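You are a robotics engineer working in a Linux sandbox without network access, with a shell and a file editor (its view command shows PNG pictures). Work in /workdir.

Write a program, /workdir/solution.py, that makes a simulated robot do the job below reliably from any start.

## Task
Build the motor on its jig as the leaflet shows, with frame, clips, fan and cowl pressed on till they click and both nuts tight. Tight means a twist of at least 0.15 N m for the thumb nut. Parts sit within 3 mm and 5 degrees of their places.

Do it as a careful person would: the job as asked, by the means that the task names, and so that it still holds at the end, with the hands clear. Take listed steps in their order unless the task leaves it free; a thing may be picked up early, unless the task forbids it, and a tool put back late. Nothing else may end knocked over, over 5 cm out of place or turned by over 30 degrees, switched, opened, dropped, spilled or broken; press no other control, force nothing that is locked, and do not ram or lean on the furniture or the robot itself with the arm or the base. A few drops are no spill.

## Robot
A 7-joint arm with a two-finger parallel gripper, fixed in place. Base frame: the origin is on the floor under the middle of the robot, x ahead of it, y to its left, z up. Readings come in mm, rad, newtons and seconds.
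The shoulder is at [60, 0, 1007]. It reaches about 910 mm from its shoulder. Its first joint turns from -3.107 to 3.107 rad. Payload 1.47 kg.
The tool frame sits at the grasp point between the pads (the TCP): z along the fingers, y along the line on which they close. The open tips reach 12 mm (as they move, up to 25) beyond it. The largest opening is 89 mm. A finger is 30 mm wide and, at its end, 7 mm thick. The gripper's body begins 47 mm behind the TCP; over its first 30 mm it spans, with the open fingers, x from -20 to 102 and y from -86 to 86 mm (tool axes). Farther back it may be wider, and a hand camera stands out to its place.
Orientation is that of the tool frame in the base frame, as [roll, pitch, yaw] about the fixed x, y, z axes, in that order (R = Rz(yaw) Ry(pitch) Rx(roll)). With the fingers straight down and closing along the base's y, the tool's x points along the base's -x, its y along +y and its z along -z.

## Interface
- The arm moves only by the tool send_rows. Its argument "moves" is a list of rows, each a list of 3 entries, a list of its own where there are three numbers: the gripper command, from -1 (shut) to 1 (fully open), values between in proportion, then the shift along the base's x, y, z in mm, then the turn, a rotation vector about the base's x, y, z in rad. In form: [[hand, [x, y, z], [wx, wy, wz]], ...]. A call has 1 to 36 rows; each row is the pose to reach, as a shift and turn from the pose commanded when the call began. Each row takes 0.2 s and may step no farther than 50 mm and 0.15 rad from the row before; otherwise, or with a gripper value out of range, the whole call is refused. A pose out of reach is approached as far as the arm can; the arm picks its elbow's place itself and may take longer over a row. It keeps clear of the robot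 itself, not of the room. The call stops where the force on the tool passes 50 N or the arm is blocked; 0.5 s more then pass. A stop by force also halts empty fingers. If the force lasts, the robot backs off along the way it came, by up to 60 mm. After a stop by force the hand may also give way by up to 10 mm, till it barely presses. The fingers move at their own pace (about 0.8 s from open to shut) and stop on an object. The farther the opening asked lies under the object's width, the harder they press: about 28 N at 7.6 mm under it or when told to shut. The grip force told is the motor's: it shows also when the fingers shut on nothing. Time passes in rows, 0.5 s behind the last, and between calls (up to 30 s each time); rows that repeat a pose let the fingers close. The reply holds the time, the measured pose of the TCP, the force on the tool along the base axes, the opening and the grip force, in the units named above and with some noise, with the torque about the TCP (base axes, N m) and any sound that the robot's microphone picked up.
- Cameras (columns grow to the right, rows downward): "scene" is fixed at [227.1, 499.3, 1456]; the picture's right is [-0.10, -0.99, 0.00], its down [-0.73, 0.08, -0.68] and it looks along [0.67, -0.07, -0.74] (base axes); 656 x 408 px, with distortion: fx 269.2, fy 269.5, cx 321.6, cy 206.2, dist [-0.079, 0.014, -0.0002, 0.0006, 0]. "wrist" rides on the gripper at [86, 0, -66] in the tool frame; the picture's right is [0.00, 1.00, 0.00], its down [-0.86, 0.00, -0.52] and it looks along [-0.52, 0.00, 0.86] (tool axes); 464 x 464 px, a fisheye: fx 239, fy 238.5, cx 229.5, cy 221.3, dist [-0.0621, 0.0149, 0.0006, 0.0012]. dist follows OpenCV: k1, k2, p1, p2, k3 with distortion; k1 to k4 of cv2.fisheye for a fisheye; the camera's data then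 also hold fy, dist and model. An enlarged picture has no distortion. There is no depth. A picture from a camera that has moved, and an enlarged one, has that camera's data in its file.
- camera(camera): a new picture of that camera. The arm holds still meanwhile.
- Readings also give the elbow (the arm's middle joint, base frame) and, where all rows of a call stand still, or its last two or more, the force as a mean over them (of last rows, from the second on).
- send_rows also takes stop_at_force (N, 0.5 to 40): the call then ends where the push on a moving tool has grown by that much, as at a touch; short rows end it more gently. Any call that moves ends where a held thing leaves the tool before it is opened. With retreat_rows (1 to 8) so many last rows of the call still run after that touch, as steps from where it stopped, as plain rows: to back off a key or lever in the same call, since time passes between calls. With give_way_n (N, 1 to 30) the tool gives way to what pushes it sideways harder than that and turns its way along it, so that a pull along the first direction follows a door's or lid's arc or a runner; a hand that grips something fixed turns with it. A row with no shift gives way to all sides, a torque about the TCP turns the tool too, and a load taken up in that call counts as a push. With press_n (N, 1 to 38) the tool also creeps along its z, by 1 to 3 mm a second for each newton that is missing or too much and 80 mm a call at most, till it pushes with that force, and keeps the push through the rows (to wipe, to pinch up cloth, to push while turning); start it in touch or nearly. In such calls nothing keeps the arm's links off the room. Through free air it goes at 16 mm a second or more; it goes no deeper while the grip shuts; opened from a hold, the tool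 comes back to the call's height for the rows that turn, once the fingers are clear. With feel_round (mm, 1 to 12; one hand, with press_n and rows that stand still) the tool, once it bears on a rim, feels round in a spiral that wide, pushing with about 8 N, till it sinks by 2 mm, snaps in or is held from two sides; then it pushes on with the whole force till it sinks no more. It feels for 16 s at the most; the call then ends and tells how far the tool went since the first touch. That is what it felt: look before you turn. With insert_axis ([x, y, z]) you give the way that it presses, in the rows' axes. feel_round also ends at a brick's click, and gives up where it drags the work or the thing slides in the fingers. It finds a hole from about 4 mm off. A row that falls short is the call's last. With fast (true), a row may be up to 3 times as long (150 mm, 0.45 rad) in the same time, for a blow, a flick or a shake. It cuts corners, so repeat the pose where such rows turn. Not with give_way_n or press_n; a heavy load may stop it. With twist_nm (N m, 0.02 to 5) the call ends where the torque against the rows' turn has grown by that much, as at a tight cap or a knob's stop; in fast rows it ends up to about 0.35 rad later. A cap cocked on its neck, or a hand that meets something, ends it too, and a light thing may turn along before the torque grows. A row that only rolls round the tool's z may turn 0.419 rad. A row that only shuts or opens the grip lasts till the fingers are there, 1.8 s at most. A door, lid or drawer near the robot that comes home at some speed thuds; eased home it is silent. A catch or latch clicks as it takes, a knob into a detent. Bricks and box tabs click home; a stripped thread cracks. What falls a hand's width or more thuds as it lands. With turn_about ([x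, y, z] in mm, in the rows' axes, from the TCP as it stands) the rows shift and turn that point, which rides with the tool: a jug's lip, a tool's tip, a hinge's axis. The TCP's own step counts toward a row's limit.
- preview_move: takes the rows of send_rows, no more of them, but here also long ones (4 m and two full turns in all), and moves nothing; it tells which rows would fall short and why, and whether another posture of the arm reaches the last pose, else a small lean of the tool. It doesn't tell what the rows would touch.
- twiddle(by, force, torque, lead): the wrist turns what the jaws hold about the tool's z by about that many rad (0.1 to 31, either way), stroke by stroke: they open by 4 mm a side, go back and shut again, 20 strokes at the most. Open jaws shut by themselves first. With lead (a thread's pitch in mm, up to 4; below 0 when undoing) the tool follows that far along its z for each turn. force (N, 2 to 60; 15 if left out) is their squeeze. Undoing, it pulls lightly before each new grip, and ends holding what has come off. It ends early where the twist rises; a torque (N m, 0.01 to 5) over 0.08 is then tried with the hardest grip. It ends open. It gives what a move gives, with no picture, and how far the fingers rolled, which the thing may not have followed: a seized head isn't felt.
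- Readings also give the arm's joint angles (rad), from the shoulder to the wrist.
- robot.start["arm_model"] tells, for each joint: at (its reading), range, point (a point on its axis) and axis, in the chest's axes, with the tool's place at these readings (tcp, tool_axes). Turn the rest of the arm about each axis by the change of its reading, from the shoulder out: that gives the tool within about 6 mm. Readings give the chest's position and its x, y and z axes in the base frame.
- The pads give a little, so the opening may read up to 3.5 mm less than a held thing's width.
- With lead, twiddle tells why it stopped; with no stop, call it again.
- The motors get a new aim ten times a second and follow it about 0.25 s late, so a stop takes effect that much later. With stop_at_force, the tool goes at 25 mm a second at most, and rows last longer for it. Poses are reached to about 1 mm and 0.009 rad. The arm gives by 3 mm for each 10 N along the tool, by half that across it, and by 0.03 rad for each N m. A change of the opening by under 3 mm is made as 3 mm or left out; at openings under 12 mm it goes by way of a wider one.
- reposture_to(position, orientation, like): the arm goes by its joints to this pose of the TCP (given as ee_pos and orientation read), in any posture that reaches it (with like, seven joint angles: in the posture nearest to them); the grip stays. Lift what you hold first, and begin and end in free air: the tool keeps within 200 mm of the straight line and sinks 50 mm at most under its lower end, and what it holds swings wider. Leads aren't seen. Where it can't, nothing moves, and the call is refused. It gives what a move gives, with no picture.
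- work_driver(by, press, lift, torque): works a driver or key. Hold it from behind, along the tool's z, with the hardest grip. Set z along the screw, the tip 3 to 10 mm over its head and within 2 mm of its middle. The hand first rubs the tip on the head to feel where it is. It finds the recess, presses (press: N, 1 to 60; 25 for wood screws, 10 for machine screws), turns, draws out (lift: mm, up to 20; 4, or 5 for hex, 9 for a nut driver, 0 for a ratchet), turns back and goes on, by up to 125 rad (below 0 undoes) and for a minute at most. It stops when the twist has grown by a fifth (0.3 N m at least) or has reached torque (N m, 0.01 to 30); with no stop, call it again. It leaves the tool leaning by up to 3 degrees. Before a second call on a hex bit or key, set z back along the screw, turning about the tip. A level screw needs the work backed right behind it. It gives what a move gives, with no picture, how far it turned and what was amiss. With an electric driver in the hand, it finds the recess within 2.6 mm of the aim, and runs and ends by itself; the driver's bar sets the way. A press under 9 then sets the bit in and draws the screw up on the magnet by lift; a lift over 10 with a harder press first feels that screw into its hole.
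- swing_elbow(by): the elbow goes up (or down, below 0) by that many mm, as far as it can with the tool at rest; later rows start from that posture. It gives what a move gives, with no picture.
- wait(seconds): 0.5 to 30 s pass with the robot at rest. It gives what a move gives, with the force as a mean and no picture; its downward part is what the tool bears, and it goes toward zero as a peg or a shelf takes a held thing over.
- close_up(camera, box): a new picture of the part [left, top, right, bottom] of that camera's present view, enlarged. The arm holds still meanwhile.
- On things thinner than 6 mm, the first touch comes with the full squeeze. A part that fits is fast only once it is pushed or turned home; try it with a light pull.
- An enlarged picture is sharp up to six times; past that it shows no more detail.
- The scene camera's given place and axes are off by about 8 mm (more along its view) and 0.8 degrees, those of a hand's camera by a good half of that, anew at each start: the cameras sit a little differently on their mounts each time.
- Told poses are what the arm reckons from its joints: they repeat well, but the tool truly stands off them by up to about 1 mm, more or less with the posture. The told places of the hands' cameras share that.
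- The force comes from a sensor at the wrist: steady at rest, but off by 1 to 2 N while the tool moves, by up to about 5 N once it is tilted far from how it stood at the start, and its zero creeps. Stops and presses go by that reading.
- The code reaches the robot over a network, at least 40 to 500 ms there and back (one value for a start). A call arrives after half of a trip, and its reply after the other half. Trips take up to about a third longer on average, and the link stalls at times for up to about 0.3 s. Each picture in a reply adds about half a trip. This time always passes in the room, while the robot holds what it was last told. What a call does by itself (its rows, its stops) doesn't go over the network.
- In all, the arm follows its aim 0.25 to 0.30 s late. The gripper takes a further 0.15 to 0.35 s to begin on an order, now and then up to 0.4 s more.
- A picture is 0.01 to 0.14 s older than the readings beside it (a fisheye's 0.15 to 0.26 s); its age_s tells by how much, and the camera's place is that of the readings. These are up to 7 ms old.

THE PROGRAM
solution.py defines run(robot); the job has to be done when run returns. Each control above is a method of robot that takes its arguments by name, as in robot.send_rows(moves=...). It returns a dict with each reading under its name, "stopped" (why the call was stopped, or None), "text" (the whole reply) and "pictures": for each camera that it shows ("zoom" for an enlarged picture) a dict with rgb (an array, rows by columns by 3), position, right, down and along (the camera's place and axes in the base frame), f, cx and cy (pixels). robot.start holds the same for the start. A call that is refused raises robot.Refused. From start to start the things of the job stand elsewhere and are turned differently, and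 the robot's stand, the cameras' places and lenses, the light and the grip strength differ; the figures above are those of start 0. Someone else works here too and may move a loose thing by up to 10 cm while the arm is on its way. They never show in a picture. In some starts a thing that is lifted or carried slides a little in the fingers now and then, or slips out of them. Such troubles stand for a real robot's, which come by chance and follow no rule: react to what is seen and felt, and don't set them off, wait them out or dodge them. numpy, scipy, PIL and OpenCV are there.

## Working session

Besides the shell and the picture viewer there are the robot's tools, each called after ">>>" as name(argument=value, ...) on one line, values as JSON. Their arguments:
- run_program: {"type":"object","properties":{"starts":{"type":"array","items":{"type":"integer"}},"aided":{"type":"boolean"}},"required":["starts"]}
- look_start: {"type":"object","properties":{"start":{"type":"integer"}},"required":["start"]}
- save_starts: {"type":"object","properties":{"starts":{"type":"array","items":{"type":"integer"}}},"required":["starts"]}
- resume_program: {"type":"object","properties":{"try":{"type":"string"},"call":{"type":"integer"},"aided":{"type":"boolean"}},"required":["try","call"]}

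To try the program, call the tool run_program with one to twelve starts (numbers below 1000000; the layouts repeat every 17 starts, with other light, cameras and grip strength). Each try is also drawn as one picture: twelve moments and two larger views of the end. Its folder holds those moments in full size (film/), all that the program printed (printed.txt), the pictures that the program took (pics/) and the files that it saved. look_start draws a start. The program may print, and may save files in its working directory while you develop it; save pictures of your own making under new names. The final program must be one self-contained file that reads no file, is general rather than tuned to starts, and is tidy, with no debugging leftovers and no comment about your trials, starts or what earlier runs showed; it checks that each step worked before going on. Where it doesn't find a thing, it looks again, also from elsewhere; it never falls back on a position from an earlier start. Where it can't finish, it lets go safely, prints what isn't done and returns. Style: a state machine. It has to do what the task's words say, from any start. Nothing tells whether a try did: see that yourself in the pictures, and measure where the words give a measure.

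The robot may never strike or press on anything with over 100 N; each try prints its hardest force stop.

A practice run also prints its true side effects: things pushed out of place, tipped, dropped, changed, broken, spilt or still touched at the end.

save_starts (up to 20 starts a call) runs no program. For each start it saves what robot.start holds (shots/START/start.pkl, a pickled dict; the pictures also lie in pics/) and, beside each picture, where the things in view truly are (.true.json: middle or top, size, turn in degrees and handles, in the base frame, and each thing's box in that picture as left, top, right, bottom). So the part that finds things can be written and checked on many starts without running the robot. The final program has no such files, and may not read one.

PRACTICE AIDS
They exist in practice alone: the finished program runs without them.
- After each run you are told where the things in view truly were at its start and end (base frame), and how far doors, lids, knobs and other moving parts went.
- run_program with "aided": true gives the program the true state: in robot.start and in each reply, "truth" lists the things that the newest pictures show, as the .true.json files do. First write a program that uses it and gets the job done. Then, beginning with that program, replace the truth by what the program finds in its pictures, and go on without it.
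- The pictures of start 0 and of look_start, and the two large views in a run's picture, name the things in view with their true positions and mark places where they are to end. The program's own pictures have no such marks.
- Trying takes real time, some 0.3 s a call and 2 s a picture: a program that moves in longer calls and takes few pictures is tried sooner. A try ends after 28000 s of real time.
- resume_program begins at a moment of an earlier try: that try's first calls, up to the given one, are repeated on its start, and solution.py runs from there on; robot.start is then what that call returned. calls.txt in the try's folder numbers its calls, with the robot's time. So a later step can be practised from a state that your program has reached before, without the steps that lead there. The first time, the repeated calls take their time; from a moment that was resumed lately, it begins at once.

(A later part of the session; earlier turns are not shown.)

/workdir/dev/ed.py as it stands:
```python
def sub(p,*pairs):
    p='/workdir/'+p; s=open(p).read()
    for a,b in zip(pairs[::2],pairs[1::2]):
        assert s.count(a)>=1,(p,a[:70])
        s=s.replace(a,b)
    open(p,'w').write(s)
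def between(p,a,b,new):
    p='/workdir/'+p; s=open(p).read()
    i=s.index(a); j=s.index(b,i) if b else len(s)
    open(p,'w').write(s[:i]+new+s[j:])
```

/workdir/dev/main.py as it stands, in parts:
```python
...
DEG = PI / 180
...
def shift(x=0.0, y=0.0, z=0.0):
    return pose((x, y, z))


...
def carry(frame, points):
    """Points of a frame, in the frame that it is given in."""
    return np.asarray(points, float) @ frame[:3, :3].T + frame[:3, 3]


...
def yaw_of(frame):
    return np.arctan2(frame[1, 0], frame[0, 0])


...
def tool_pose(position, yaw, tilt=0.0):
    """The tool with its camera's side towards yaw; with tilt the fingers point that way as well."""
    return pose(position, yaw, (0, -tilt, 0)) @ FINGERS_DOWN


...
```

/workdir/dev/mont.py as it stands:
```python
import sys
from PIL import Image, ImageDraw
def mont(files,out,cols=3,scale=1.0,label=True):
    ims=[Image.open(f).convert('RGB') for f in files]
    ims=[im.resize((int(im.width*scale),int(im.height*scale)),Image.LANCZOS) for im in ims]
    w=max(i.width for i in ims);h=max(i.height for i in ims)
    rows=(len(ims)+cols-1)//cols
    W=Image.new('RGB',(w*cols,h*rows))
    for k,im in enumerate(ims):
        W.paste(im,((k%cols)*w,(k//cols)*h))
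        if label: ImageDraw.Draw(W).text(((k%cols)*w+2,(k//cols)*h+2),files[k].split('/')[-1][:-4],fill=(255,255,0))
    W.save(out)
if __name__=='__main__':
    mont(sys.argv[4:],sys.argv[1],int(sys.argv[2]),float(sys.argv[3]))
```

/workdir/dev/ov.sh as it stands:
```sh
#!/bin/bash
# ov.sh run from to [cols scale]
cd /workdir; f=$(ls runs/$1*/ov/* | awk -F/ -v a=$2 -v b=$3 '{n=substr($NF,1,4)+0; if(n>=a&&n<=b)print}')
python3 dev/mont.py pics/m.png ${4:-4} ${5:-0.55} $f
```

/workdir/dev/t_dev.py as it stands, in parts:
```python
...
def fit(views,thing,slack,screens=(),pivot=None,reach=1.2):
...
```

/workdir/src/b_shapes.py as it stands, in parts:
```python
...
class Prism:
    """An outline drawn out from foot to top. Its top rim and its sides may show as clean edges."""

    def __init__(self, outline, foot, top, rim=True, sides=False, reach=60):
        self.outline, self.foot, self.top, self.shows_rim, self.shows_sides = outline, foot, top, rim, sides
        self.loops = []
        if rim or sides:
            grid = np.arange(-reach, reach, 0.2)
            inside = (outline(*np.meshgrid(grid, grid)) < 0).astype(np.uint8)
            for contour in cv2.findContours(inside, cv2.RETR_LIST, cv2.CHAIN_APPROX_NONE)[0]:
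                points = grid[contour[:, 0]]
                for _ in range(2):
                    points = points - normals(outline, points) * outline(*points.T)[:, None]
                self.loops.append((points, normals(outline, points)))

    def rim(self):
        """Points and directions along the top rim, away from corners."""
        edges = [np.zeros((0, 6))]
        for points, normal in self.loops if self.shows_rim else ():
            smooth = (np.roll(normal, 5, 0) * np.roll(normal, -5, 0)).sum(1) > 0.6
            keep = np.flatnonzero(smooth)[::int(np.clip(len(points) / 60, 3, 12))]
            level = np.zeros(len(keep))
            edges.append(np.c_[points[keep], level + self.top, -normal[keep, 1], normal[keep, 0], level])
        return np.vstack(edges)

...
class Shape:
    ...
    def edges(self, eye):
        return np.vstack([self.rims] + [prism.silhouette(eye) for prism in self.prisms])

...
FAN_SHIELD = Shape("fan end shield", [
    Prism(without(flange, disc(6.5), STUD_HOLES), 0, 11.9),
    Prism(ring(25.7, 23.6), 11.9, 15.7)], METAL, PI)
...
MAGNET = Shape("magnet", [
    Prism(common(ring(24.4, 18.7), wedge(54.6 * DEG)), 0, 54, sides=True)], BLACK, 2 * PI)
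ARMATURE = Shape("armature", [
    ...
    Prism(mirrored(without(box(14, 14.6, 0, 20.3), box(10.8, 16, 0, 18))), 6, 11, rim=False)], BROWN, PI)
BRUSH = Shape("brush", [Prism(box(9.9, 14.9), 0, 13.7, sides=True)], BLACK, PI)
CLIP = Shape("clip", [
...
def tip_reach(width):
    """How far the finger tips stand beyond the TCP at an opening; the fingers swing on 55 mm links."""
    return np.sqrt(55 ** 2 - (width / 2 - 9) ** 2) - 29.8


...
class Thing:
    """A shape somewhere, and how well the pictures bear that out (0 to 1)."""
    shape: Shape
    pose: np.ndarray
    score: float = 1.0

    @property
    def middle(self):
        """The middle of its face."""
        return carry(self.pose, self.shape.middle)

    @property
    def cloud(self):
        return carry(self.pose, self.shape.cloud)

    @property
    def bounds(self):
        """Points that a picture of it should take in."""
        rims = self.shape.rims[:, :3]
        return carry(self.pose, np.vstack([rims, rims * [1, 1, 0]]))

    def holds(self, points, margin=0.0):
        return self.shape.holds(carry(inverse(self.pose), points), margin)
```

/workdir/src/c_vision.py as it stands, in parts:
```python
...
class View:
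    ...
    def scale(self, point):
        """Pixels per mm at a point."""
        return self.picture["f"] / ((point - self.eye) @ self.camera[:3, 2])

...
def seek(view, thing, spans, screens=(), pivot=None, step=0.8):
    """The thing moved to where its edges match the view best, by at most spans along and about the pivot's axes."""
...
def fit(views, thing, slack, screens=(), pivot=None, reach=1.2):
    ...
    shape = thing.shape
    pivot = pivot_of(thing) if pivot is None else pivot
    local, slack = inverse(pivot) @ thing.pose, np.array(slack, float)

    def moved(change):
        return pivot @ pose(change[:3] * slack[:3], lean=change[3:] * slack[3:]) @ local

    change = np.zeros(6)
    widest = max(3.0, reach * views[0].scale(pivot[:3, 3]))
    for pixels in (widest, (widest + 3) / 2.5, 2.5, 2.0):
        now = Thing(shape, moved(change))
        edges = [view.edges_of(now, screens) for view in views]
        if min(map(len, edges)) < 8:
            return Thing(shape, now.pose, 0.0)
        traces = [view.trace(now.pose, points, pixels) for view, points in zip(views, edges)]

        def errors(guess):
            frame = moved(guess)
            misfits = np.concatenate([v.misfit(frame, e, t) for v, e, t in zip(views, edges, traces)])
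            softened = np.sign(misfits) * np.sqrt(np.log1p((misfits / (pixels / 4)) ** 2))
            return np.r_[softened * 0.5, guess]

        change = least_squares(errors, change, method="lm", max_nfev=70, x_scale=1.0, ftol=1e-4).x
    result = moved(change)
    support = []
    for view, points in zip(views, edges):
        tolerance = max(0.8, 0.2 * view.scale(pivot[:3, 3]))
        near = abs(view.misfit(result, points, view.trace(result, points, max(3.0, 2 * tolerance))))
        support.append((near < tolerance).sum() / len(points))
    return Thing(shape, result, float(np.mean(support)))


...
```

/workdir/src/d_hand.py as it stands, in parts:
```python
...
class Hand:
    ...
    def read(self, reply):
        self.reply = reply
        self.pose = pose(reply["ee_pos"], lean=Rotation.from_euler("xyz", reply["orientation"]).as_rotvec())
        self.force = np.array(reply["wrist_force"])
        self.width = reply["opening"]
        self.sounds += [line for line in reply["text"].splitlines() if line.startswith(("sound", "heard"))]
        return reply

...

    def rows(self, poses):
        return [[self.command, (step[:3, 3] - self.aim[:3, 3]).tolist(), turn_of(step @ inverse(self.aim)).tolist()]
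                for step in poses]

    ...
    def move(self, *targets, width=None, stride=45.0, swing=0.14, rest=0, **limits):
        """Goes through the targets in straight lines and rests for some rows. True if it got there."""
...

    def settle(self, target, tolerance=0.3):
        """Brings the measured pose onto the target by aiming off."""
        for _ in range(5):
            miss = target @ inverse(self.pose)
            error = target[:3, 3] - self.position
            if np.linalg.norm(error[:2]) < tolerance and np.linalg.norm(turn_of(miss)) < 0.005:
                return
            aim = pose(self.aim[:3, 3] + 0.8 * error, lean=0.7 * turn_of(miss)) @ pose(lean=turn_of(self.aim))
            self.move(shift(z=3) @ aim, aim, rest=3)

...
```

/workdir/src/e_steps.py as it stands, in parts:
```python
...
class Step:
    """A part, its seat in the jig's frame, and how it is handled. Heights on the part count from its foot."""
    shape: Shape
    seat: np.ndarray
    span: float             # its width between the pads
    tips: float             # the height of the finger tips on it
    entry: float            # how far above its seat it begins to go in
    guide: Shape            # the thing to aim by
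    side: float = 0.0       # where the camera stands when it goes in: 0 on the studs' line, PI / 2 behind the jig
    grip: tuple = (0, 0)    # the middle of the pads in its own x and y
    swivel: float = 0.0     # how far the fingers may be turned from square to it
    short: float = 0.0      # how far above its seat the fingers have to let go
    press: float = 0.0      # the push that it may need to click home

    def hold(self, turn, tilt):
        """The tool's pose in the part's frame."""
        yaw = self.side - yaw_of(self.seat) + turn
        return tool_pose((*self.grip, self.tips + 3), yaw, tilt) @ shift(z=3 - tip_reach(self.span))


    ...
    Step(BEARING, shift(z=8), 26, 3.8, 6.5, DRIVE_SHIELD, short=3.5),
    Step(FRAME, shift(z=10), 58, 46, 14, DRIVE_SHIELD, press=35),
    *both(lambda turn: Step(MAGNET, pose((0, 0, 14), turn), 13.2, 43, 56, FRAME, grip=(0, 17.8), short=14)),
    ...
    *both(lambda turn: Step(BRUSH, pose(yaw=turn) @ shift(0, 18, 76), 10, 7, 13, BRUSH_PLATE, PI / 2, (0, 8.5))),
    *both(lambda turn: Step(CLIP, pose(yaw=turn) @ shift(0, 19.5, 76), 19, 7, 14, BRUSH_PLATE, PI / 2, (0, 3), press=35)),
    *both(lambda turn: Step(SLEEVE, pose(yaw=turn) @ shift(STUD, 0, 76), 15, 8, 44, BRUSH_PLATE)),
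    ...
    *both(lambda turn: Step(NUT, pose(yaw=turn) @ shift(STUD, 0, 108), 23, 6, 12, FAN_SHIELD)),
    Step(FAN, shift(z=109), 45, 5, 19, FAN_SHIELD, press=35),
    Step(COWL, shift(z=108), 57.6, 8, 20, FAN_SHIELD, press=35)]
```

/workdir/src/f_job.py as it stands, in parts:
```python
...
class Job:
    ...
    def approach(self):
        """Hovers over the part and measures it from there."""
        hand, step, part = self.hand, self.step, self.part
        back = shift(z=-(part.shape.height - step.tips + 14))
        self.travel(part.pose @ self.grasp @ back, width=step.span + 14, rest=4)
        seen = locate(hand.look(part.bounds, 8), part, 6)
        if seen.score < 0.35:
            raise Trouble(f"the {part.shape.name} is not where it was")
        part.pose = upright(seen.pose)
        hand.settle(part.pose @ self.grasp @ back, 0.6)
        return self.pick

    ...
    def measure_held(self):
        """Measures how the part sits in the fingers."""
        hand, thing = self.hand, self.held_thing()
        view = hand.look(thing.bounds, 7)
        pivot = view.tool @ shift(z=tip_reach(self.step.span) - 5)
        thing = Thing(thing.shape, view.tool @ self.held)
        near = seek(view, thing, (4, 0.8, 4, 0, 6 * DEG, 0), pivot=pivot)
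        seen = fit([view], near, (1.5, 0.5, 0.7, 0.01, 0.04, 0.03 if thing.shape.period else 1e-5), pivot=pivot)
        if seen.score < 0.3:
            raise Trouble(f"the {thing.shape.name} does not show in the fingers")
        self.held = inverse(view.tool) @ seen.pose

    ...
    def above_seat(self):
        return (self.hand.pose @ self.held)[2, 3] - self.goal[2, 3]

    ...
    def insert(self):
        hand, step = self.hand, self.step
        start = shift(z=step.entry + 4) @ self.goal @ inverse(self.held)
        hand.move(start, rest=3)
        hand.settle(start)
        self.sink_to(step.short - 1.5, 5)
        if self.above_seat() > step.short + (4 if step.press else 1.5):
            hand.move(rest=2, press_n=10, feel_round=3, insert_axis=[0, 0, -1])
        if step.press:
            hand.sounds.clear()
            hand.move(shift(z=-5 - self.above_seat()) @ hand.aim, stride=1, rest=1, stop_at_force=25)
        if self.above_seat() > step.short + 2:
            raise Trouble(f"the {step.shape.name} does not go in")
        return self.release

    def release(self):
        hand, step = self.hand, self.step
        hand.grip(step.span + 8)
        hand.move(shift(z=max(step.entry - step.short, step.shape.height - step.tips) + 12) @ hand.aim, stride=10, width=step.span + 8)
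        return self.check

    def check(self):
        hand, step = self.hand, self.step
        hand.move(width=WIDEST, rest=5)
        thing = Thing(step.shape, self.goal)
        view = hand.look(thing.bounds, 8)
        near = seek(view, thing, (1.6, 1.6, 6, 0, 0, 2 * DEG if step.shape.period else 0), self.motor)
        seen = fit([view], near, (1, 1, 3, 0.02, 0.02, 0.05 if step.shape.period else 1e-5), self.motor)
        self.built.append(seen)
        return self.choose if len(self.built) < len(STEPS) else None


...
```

```bash
cd /workdir; grep -E "fit|heard|^cal" runs/012_start0/log.txt | head -13 | cut -c1-200; sed -n '/== 2 frame insert/,$p' runs/012_start0/log.txt | cut -c1-260; dev/ov.sh 012 84 999
```

```text
cal [0.82, 0.8, 0.67, 0.57, 0.83, 0.76, 0.69, 0.86]
   fit 0038_1_driveend s0.90 n226 J[-228.17 -139.43  -33.85] yaw20.8 up[-0.05  0.1 ]
   fit 0044_2_driveend s0.78 n218 J[-0.21  0.42 23.66] yaw-0.0 up[-0.42 -0.05]
   fit 0045_3_jig s0.73 n182 J[-0.04 -0.08 -0.28] yaw0.1 up[-0.14  0.05]
   fit 0056_4_driveend s0.84 n226 J[-0.21  0.39  0.66] yaw-0.1 up[-0.17  0.15]
   fit 0058_5_bearing s0.99 n139 J[162.05  79.81 -15.41] yaw29.8 up[-0.01  0.03]
   fit 0064_6_bearing s1.00 n131 J[-0.35  0.41 29.06] yaw-0.3 up[-0.12  0.23]
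   fit 0065_7_driveend s0.81 n155 J[0.13 0.36 0.53] yaw-0.1 up[-0.25  0.16]
   fit 0075_8_bearing s1.00 n139 J[-0.2   0.45  8.46] yaw-0.1 up[0.17 0.07]
   fit 0077_9_frame s0.82 n390 J[-184.51   60.96  -33.41] yaw25.5 up[0.1 0.1]
   fit 0087_0_frame s0.65 n388 J[ 0.38  0.31 38.08] yaw0.2 up[-0.3   0.19]
   fit 0088_1_driveend s0.65 n74 J[-0.26  0.07  0.66] yaw0.0 up[-0.04  0.02]
   fit 0100_2_frame s0.77 n392 J[-0.32  0.3  11.86] yaw0.2 up[0.12 0.01]
== 2 frame insert call 88 real 104
   #89 4  t198 p[-1.   0.  95.4] F[ 0.2  0.3 -5.2] w58.1
   #90 5  t200 p[-0.8 -0.3 96. ] F[ 0.2  0.9 -5.8] w58.1
   #91 5  t202 p[-1.4  0.3 96.4] F[ 0.3  1.1 -5.3] w58.1
   #92 5  t203 p[-0.4 -0.4 95.8] F[ 0.1  1.1 -5.4] w58.1
   #93 5  t205 p[-1.   0.1 96. ] F[-0.2  0.9 -5. ] w58.1
   #94 5  t207 p[-0.5  0.2 96.2] F[ 0.6  0.6 -5.2] w58.1
   #95 6 {'stop': 5} t209 p[-0.5  0.5 79.3] F[ 0.6  1.1 -2.6] w58.1 stopped in row 6:
   #96 8 {'stop': 25} t211 p[-0.5  0.7 79.2] F[-3.5 -0.8  6.4] w58.1
== 2 frame release call 96 real 112
   #97 2  t214 p[-0.7  0.  79.4] F[-0.1  0.9  0.1] w65.7
   #98 8  t216 p[ -0.2  -0.5 149. ] F[0.4 0.6 0.2] w65.7
== 2 frame check call 98 real 114
   #99 5  t218 p[ -0.3  -0.3 149.4] F[0.4 0.8 0. ] w88.8
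   fit 0100_2_frame s0.77 n392 J[-0.32  0.3  11.86] yaw0.2 up[0.12 0.01]
== 3 magnet choose call 100 real 115
   grasp at [297.04 512.91 808.44] wrist 51 tilt 0 room 6
== 3 magnet approach call 100 real 115
   #101 21  t224 p[-374.1  -25.5  181.7] F[0.3 0.4 0.2] w26.7
   #102 8  t226 p[-393.3  -27.    60.4] F[-0.3  1.2  0.1] w26.7
   fit 0103_3_magnet s0.68 n157 J[-399.73  -43.18  -32.88] yaw-16.3 up[-0.  -0.1]
   #104 5  t229 p[-393.9  -26.    59.8] F[0.3 0.5 0.2] w26.7
   #105 5  t230 p[-395.   -26.1   60.1] F[0.3 0.7 0.2] w26.7
   #106 5  t232 p[-394.7  -25.9   60.4] F[0.3 0.5 0. ] w26.7
== 3 magnet pick call 106 real 120
   #107 8 {'stop': 6} t235 p[-394.1  -25.6   34.9] F[0.1 0.8 0.6] w26.7
   #108 2  t236 p[-394.3  -25.6   35.1] F[0.1 0.7 0.7] w13.2
   #109 3  t238 p[-394.4  -26.3   54.7] F[ 0.   0.5 -0.9] w13.2
== 3 magnet bring call 109 real 122
   #110 27  t244 p[ -0.3  17.1 153.7] F[ 0.3  0.9 -0.2] w13.2
   fit 0111_4_magnet s0.68 n116 J[ 0.5  -0.97 84.85] yaw-1.4 up[-0.96 -0.33]
   fit 0112_5_frame s0.79 n330 J[-0.18 -0.29 11.82] yaw0.2 up[ 0.03 -0.03]
   slip [-0.65 -0.4   0.77] [-0.34 -1.07  1.6 ]
== 3 magnet insert call 112 real 127
   #113 4  t246 p[ -0.1  17.5 145. ] F[ 0.2  0.9 -0.2] w13.2
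   #114 5  t248 p[ -0.8  18.6 143.7] F[-0.1  0.8 -0.3] w13.2
   #115 5  t250 p[ -0.1  17.9 145.3] F[ 0.3  0.7 -0.1] w13.2
   #116 5  t252 p[  0.1  18.1 144.2] F[ 0.1  0.7 -0.1] w13.2
   #117 5  t254 p[ -0.4  18.8 144.3] F[ 0.   0.3 -0.2] w13.2
   #118 5  t256 p[  0.   17.9 145.3] F[ 0.1  0.3 -0.5] w13.2
   #119 14 {'stop': 5} t259 p[-0.3 18.2 97.1] F[-0.2  0.4  0. ] w13.2
== 3 magnet release call 119 real 134
   #120 2  t261 p[-0.3 18.2 97.2] F[-0.5  0.3  0.3] w21.1
   #121 6  t263 p[  0.   18.3 150.8] F[ 0.5  0.4 -0.1] w21.1
== 3 magnet check call 121 real 135
   #122 5  t265 p[  0.1  18.4 150.7] F[0.7 0.4 0.3] w88.8
   fit 0123_6_magnet s0.78 n107 J[-2.15  0.42 16.55] yaw-2.3 up[ 0.65 -0.16]
== 4 magnet choose call 123 real 137
   grasp at [379.29 438.22 808.33] wrist -56 tilt 0 room -7
== 4 magnet approach call 123 real 137
   #124 26  t272 p[-282.3  -21.6   60.2] F[0.1 0.3 0.2] w27.7
   fit 0125_7_magnet s0.66 n158 J[-292.78   -7.35  -32.99] yaw-137.7 up[-0.06  0.  ]
   #126 5  t274 p[-280.5  -20.3   59.2] F[0.  0.3 0.1] w27.7
   #127 5  t276 p[-281.2  -21.    60.2] F[-0.1  0.5  0.1] w27.7
   #128 5  t278 p[-280.6  -20.4   60.6] F[0.2 0.3 0.2] w27.7
   #129 5  t279 p[-280.5  -20.7   59.9] F[ 0.7  0.3 -0.1] w27.7
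== 4 magnet pick call 129 real 141
   #130 7 {'stop': 6} t282 p[-280.6  -20.2   34.7] F[ 0.5 -0.3  0.4] w27.7
   #131 2  t284 p[-280.6  -20.1   34.9] F[0.5 0.3 0.6] w12.9
   #132 3  t285 p[-281.   -20.8   54.6] F[ 0.2 -0.1 -0.2] w12.9
== 4 magnet bring call 132 real 143
   #133 23  t290 p[ -0.  -18.2 153.4] F[ 0.2  0.3 -0.2] w12.9
   fit 0134_8_magnet s0.58 n116 J[-6.75 -1.02 83.35] yaw179.7 up[7.99 0.6 ]
   fit 0135_9_frame s0.78 n331 J[-0.17  0.04 11.76] yaw0.1 up[0.04 0.02]
   slip [0.18 0.33 2.41] [-0.53 -7.9   0.46]
== 4 magnet insert call 135 real 147
   #136 5  t293 p[ -3.1 -18.8 145.8] F[ 0.2  0.6 -0.3] w12.9
   #137 5  t295 p[ -3.7 -17.4 145.7] F[ 0.2  0.5 -0.1] w12.9
   #138 5  t297 p[ -2.8 -17.9 145.6] F[ 0.2  0.2 -0.5] w12.9
   #139 5  t299 p[ -3.3 -18.2 145.7] F[ 0.2  0.4 -0.5] w12.9
   #140 5  t300 p[ -3.1 -18.1 146.2] F[ 0.1  0.2 -0.3] w12.9
   #141 5  t302 p[ -3.1 -18.1 146. ] F[ 0.4  0.3 -0.6] w12.9
   #142 13 {'stop': 5} t304 p[ -3.3 -16.7 137.7] F[0.2 0.4 0.9] w12.9 stopped in row 5:
   #143 2 {'pres': 10, 'feel': 3, 'inse': [0, 0, -1]} t311 p[ -5.1 -18.3 121.5] F[0.3 1.1 0.4] w12.9 the tool went since the first touch: [-2.6, 0.3, -16.0] stopped in row 2: it sank and bears again, or is held from two sides; the commanded pose is now the mea
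Traceback (most recent call last):
  File "solution.py", line 1246, in run
    try: state=job.advance(state) if hasattr(job,'advance') else state()
                                                                 ~~~~~^^
  File "solution.py", line 1131, in insert
    raise Trouble(f"the {step.shape.name} does not go in")
<run_path>.Trouble: the magnet does not go in
```

```bash
cd /workdir; dev/ov.sh 012 103 135 3 0.7
```

```text
(no output)
```

View /workdir/pics/m.png

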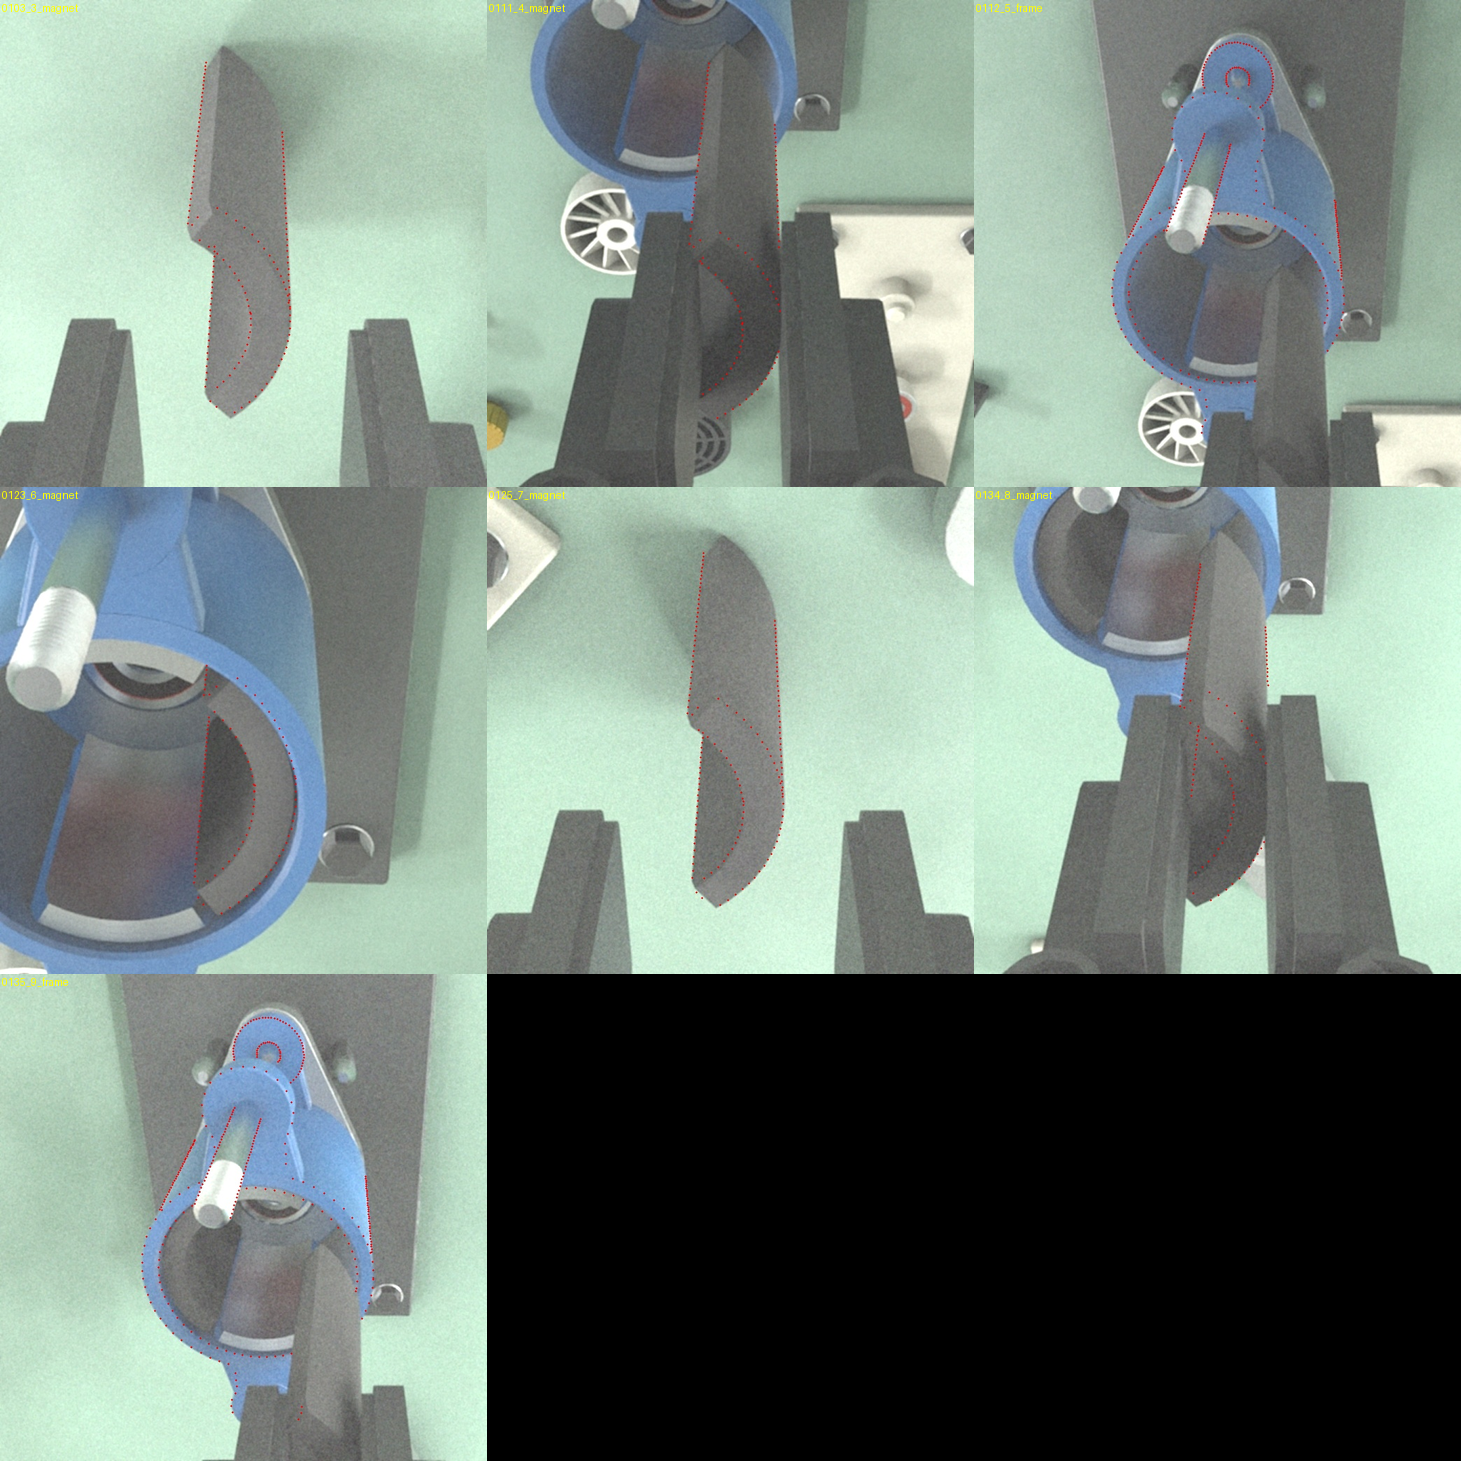

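```bash
cd /workdir/dev; python3 - <<'E'
from ed import *
sub('src/b_shapes.py',
'''    """An outline drawn out from foot to top. Its top rim and its sides may show as clean edges."""

    def __init__(self, outline, foot, top, rim=True, sides=False, reach=60):
        self.outline, self.foot, self.top, self.shows_rim, self.shows_sides = outline, foot, top, rim, sides
''','''    """An outline drawn out from foot to top. Its top rim, its sides and its base may show as clean edges."""

    def __init__(self, outline, foot, top, rim=True, sides=False, base=False, reach=60):
        self.outline, self.foot, self.top, self.shows_sides = outline, foot, top, sides
        self.levels = [top] * rim + [foot] * base
''',
'        if rim or sides:\n','        if rim or sides or base:\n',
'''along the top rim, away from corners."""''','''along its level edges, away from corners."""''',
'for points, normal in self.loops if self.shows_rim else ():','for (points, normal), height in product(self.loops, self.levels):',
'level + self.top,','level + height,',
'0, 54, sides=True)','0, 54, sides=True, base=True)',
'0, 13.7, sides=True)','0, 13.7, sides=True, base=True)')
sub('src/c_vision.py','''            softened = np.sign(misfits) * np.sqrt(np.log1p((misfits / (pixels / 4)) ** 2))
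            return np.r_[softened * 0.5, guess]''','''            softened = np.sign(misfits) * np.sqrt(np.log1p((misfits / (pixels / 4)) ** 2)) * pixels / 4
            return np.r_[softened / blur * np.sqrt(15 / max(len(misfits), 15)), guess]''',
'''    widest = max(3.0, reach * views[0].scale(pivot[:3, 3]))
''','''    scale = views[0].scale(pivot[:3, 3])
    widest, blur = max(3.0, reach * scale), max(0.25, 0.08 * scale)
''','for pixels in (widest, (widest + 3) / 2.5, 2.5, 2.0):','for pixels in np.geomspace(widest, max(2.0, 0.4 * scale), 4):',
"tolerance = max(0.8, 0.2 * view.scale(pivot[:3, 3]))","tolerance = max(0.8, 0.2 * scale)")
sub('src/d_hand.py','def settle(self, target, tolerance=0.3)','def settle(self, target, tolerance=0.5)','for _ in range(5):','for _ in range(3):','+ 0.8 * error, lean=0.7 *','+ 0.6 * error, lean=0.6 *','< 0.005:','< 0.007:')
between('src/f_job.py','        near = seek(view, thing, (4, 0.8','        if seen.score < 0.3:','''        slack = (0.7, 0.4, 0.4, 0.007, 0.015, 0.02 if thing.shape.period else 1e-5)
        seen = fit([view], thing, slack, pivot=pivot)
        if seen.score < 0.85:
            slid = fit([view], seek(view, thing, (4, 0.8, 4, 0, 6 * DEG, 0), pivot=pivot), 2 * np.array(slack), pivot=pivot)
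            seen = slid if slid.score > seen.score + 0.12 else seen
''')
sub('src/f_job.py','self.grasp @ back, 0.6)','self.grasp @ back, 0.8)',
'''        if step.press:
            hand.sounds.clear()
            hand.move(shift(z=-5 - self.above_seat()) @ hand.aim, stride=1, rest=1, stop_at_force=25)
''','''        if step.clicks and not hand.clicked:
            hand.move(shift(z=-8 - self.above_seat()) @ hand.aim, stride=1, rest=2, stop_at_force=15)
''','(4 if step.press else 1.5)','(4 if step.clicks else 1.5)',
"        hand.settle(start)\n","        hand.settle(start)\n        hand.sounds.clear()\n",
"if self.above_seat() > step.short + 2:","if self.above_seat() > step.short + (4 if step.clicks else 2):",
'''        return self.check

''','''        return self.press if step.clicks and not hand.clicked else self.check

    def press(self):
        """Pushes the part home with the finger tips."""
        hand, step = self.hand, self.step
        x, y, z = carry(self.goal, (*step.grip, step.shape.face.top))
        touch = tool_pose((x, y, z + tip_reach(step.pusher)), yaw_of(self.jig.pose) + step.side)
        hand.move(shift(z=max(hand.aim[2, 3] - touch[2, 3], 12)) @ touch, width=step.pusher, rest=3)
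        hand.move(shift(z=step.short + 8) @ touch, rest=1)
        hand.move(shift(z=-2) @ touch, stride=2, stop_at_force=4)
        for force in (24, 36):
            if not hand.clicked:
                hand.move(rest=10, press_n=force)
        hand.move(shift(z=step.shape.height - step.shape.face.top + 20) @ touch, stride=10)
        return self.check

''','(1, 1, 3, 0.02, 0.02, 0.05','(0.5, 0.5, 3, 0.02, 0.02, 0.05')
sub('src/d_hand.py','line.startswith(("sound", "heard"))','line.startswith("heard")','''    def rows(self''','''    @property
    def clicked(self):
        return any("snap" in sound or "click" in sound for sound in self.sounds)

    def rows(self''')
sub('src/e_steps.py','''    press: float = 0.0      # the push that it may need to click home
''','''    pusher: float = 0.0     # the opening at which the finger tips bear on its top
    clicks: bool = False
''','DRIVE_SHIELD, press=35','DRIVE_SHIELD, pusher=46, clicks=True','(0, 3), press=35','(0, 3), clicks=True','19, FAN_SHIELD, press=35','19, FAN_SHIELD, pusher=12, clicks=True','20, FAN_SHIELD, press=35','20, FAN_SHIELD, pusher=44, clicks=True')
E
cd ..; ls runs/012_start0/st | head -20; echo '{"until":7,"state":"/workdir/runs/012_start0/st/0088_2_insert.pkl"}' > dev/cfg.json; dev/build.sh t_dev.py
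```

```text
0020_0_survey.pkl
0036_0_choose.pkl
0042_0_bring.pkl
0045_0_insert.pkl
0052_0_release.pkl
0054_0_check.pkl
0056_1_choose.pkl
0062_1_bring.pkl
0065_1_insert.pkl
0071_1_release.pkl
0073_1_check.pkl
0075_2_choose.pkl
0085_2_bring.pkl
0088_2_insert.pkl
0096_2_release.pkl
0098_2_check.pkl
0100_3_choose.pkl
0109_3_bring.pkl
0112_3_insert.pkl
0119_3_release.pkl
```

>>> resume_program(try="runs/012_start0", call=88)

```text
start 0: the program ran to its end; ended at 344 s after 63 calls; force stops 0; side effects: mo armature is still touched; picture: runs/013_start0/film.png
truly, at the start (base frame, mm): drive end shield middle [334.0, 317.0, 752.0], turned -24.0 degrees; small ball bearing middle [765.0, 197.0, 762.0], turned -45.0 degrees; small ball bearing middle [804.0, 159.0, 762.0], turned -43.0 degrees; curved magnet middle [297.0, 513.0, 767.0], turned -61.0 degrees; curved magnet middle [380.0, 438.0, 767.0], turned 177.0 degrees; small armature middle [400.0, 520.0, 821.0], turned -45.0 degrees; brush plate middle [861.0, 101.0, 764.0], turned -45.0 degrees; small carbon brush middle [577.0, 80.0, 747.0], turned -69.0 degrees; spacer sleeve middle [763.0, -39.0, 750.0], turned -66.0 degrees; small carbon brush middle [595.0, 8.0, 747.0], turned -24.0 degrees; spacer sleeve middle [747.0, -102.0, 750.0], turned -66.0 degrees; fan end shield middle [433.0, 361.0, 748.0], turned -45.0 degrees; motor frame middle [506.0, 427.0, 795.0], turned -19.0 degrees; brush clip middle [508.0, 115.0, 748.0], turned -36.0 degrees; thumb nut middle [695.0, -2.0, 747.0], turned -30.0 degrees; brush clip middle [644.0, 37.0, 748.0], turned -32.0 degrees
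truly, at the end (base frame, mm): drive end shield middle [595.0, 255.0, 786.0], turned -45.0 degrees; small ball bearing middle [595.0, 255.0, 786.0], turned -75.0 degrees; small ball bearing middle [804.0, 159.0, 762.0], turned -43.0 degrees; curved magnet middle [608.0, 268.0, 815.0], turned -46.0 degrees; curved magnet middle [582.0, 242.0, 815.0], turned 136.0 degrees; small armature middle [595.0, 256.0, 827.0], turned -97.0 degrees; small carbon brush middle [577.0, 80.0, 747.0], turned -69.0 degrees; small carbon brush middle [595.0, 8.0, 747.0], turned -24.0 degrees; spacer sleeve middle [747.0, -102.0, 750.0], turned -66.0 degrees; fan end shield middle [433.0, 361.0, 748.0], turned -45.0 degrees; motor frame middle [595.0, 255.0, 839.0], turned -45.0 degrees; brush clip middle [508.0, 115.0, 748.0], turned -36.0 degrees; thumb nut middle [695.0, -2.0, 747.0], turned -30.0 degrees; brush clip middle [644.0, 37.0, 748.0], turned -32.0 degrees; cooling fan middle [658.0, 143.0, 747.0], turned -54.0 degrees; fan cowl middle [754.0, 69.0, 752.0], turned -39.0 degrees
EXC insert Trouble('the armature does not go in')
built 5 real 87
```

```bash
cd /workdir; cut -c1-260 runs/013_start0/log.txt | grep -v -E "^   #[0-9]+ [345]  t|^== .* (approach|pick|release|check|bring)" ; dev/ov.sh 013 126 999 3 0.65
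```

```text
== 2 frame insert call 88 real 0
   #91 6 {'stop': 5} t202 p[-1.   0.1 79.3] F[ 0.1  1.  -4.2] w58.1 stopped in row 6:
   #92 12 {'stop': 15} t205 p[-0.7  0.7 79.3] F[-0.3  0.8 -2. ] w58.1 stopped in row 10
   #93 2  t207 p[-1.2  0.2 79.4] F[0.2 1.  0. ] w65.7
   #94 8  t209 p[ -0.9   0.2 154.7] F[0.  0.6 0.2] w65.7
== 2 frame press call 94 real 6
   #97 5 {'stop': 4} t214 p[-0.4 -0.5 95.1] F[0.1 0.9 0.9] w45.5 stopped in row 5:
   #98 10 {'pres': 24} t217 p[-0.2  1.7 94.1] F[-6.8 -2.8 24.5] w43.9 heard: snap
   #99 7  t219 p[ -1.    0.  146.7] F[0.1 0.9 0. ] w45.9
   fit 0101_1_frame s0.78 n390 J[ 0.02  0.88 10.47] yaw-0.0 up[0.07 0.07]
== 3 magnet choose call 101 real 14
   grasp at [297.04 512.91 808.44] wrist 51 tilt 0 room 6
   #102 21  t227 p[-374.4  -24.5  163.7] F[0.1 0.5 0.6] w27.1
   #103 8  t230 p[-392.7  -25.5   42.2] F[-0.1  0.4  0.4] w27.1
   fit 0104_2_magnet s0.55 n173 J[-399.32  -43.62  -33.18] yaw-16.2 up[ 0.02 -0.05]
   #108 7 {'stop': 6} t238 p[-394.   -26.5   35.2] F[0.4 0.8 0.5] w27.1
   #109 2  t240 p[-394.   -26.5   35.3] F[0.3 0.8 0.4] w13.2
   #111 26  t247 p[  0.1  19.  135.6] F[ 0.2  0.3 -0.4] w13.2
   fit 0112_3_magnet s0.59 n135 J[ 0.27  1.57 66.69] yaw-0.4 up[-0.22 -0.74]
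   fit 0112_4_magnet s0.72 n136 J[ 1.59  1.79 65.49] yaw-0.6 up[-0.66 -1.26]
   fit 0113_5_frame s0.74 n317 J[-0.02  0.77 10.62] yaw-0.1 up[ 0.04 -0.11]
   slip [-1.64 -0.42  1.17] [-1.1  -0.77  0.61]
== 3 magnet insert call 113 real 25
   #118 13 {'stop': 5} t258 p[-0.3 19.3 97.4] F[ 0.6 -0.4 -0.2] w13.2
   #119 2  t260 p[-1.  19.8 97.8] F[0.2 0.4 0.3] w21.4
   #120 6  t262 p[ -1.   19.1 151.1] F[0.1 0.2 0.3] w21.4
   fit 0122_6_magnet s0.66 n117 J[ 0.35 -0.01 14.56] yaw1.0 up[ 0.27 -0.2 ]
== 4 magnet choose call 122 real 36
   grasp at [379.29 438.22 808.33] wrist -56 tilt 0 room -7
   #123 26  t271 p[-281.5  -20.7   42.1] F[-0.1  0.4 -0.1] w26.7
   fit 0124_7_magnet s0.68 n173 J[-293.12   -8.16  -33.43] yaw-136.5 up[-0.04  0.05]
   #127 7 {'stop': 6} t277 p[-281.   -21.8   34.8] F[-0.3  0.2  0.4] w26.7
   #128 2  t279 p[-281.   -21.7   34.9] F[-0.5  0.4  0.5] w13.2
   #130 22  t286 p[ -0.5 -16.3 135.2] F[ 0.1  0.4 -0.4] w13.2
   fit 0131_8_magnet s0.65 n135 J[ 0.88  1.98 67.04] yaw-179.2 up[-1.43 -0.03]
   fit 0131_9_magnet s0.64 n136 J[ 1.16  1.98 67.11] yaw-179.3 up[-1.64 -0.01]
   fit 0132_0_frame s0.79 n319 J[-0.21  0.94 10.74] yaw0.1 up[0.02 0.04]
   slip [ 0.27 -0.23 -0.1 ] [ 0.13  1.32 -0.76]
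== 4 magnet insert call 132 real 45
   #135 12 {'stop': 5} t293 p[  0.4 -17.2  96. ] F[-0.4 -2.1  0.7] w13.2
   #136 2  t295 p[ -0.2 -17.1  95.8] F[0.1 0.7 0.1] w21.1
   #137 6  t297 p[ -0.4 -17.5 150.1] F[0.2 0.3 0.3] w21.1
   fit 0139_1_magnet s0.69 n113 J[-1.35  1.24 12.91] yaw179.4 up[ 0.9 -0. ]
== 5 armature choose call 139 real 53
   grasp at [399.84 520.75 865.32] wrist -57 tilt 0 room 51
   #140 14  t304 p[-324.9   52.   141.9] F[0.4 0.4 0.2] w33.7
   fit 0141_2_armature s0.61 n199 J[-325.94   49.91  -25.01] yaw44.8 up[-0.16 -0.04]
   #143 15 {'stop': 6} t310 p[-326.    50.1   92.1] F[-0.1  0.4  0.5] w33.7
   #144 2  t312 p[-326.1   50.2   92.3] F[-0.2  0.6  0.6] w20.1
   #145 7  t314 p[-326.1   49.8  142.6] F[-0.1  0.2 -4. ] w20.1
   #146 23  t319 p[ -0.4   0.9 184.4] F[ 0.4  0.6 -3.7] w20.1
   fit 0147_3_armature s0.69 n136 J[ 0.67  0.66 66.88] yaw0.1 up[-0.12  0.22]
   fit 0147_4_armature s0.67 n136 J[ 0.91  0.65 66.53] yaw0.1 up[-0.4   0.22]
   fit 0148_5_frame s0.82 n303 J[-0.4   0.58 10.86] yaw-0.0 up[0.02 0.07]
   slip [ 0.98 -0.17  0.3 ] [-0.1   0.12  0.  ]
== 5 armature insert call 148 real 61
   #150 20 {'stop': 5} t327 p[ -1.2   1.2 103.1] F[ 0.1  0.5 -1.9] w20.1 stopped in row 20
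   #151 2 {'pres': 10, 'feel': 3, 'inse': [0, 0, -1]} t344 p[ -1.7   3.  102.6] F[-4.  -3.4  6.7] w20.1 the tool went since the first touch: [0.5, 1.6, -0.5]
Traceback (most recent call last):
  File "solution.py", line 1270, in run
    try: state=job.advance(state) if hasattr(job,'advance') else state()
                                                                 ~~~~~^^
  File "solution.py", line 1141, in insert
    raise Trouble(f"the {step.shape.name} does not go in")
<run_path>.Trouble: the armature does not go in
```

View /workdir/pics/m.png

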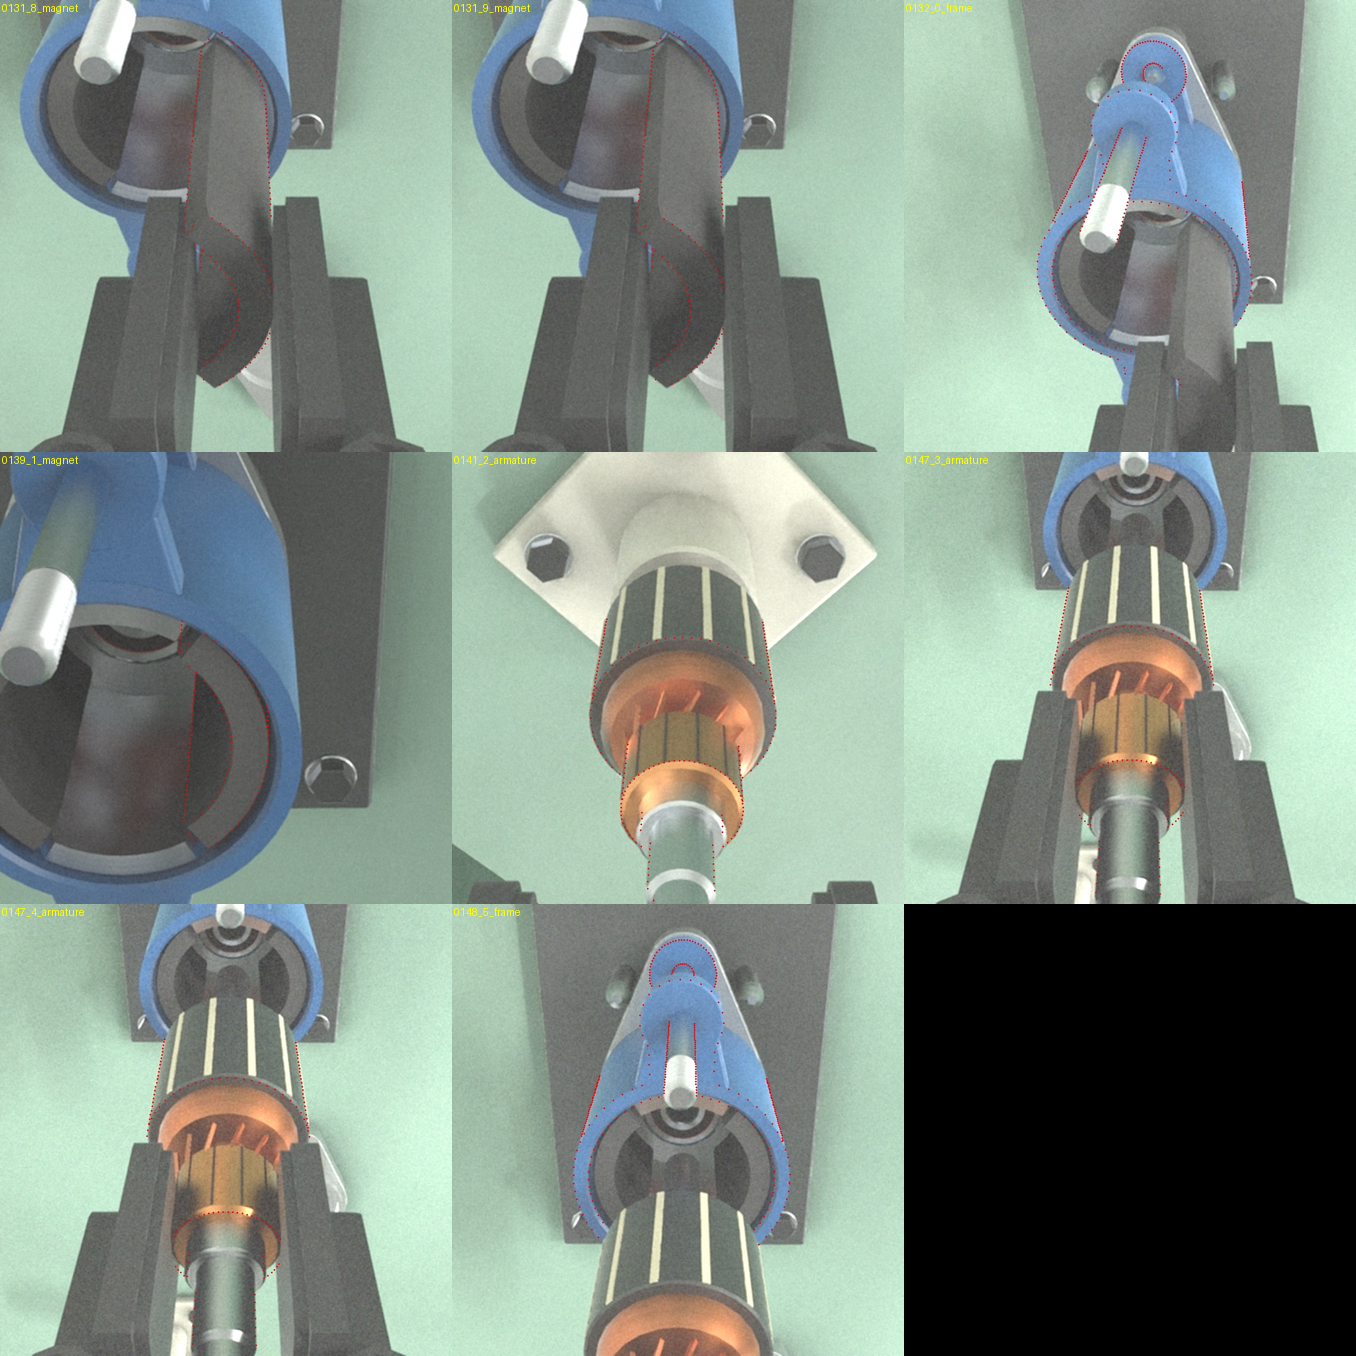

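```bash
cd /workdir; ls runs/013_start0/film; python3 -c "
from PIL import Image
import glob
f=sorted(glob.glob('runs/013_start0/film/*'))
print([Image.open(x).size for x in f[-3:]], Image.open('runs/013_start0/film.png').size)"; grep -n "#14[6-9]\|#15" runs/013_start0/log.txt
```

```text
00_0s.png
01_20s.png
02_45s.png
03_67s.png
04_87s.png
05_116s.png
06_147s.png
07_175s.png
08_209s.png
09_247s.png
10_306s.png
11_344s.png
[(640, 400), (640, 400), (640, 400)] (1280, 1000)
87:   #146 23  t319 p[ -0.4   0.9 184.4] F[ 0.4  0.6 -3.7] w20.1
93:   #149 4  t322 p[ -0.9   0.5 174.8] F[ 0.3  0.5 -4.1] w20.1
94:   #150 20 {'stop': 5} t327 p[ -1.2   1.2 103.1] F[ 0.1  0.5 -1.9] w20.1 stopped in row 20
95:   #151 2 {'pres': 10, 'feel': 3, 'inse': [0, 0, -1]} t344 p[ -1.7   3.  102.6] F[-4.  -3.4  6.7] w20.1 the tool went since the first touch: [0.5, 1.6, -0.5]
```

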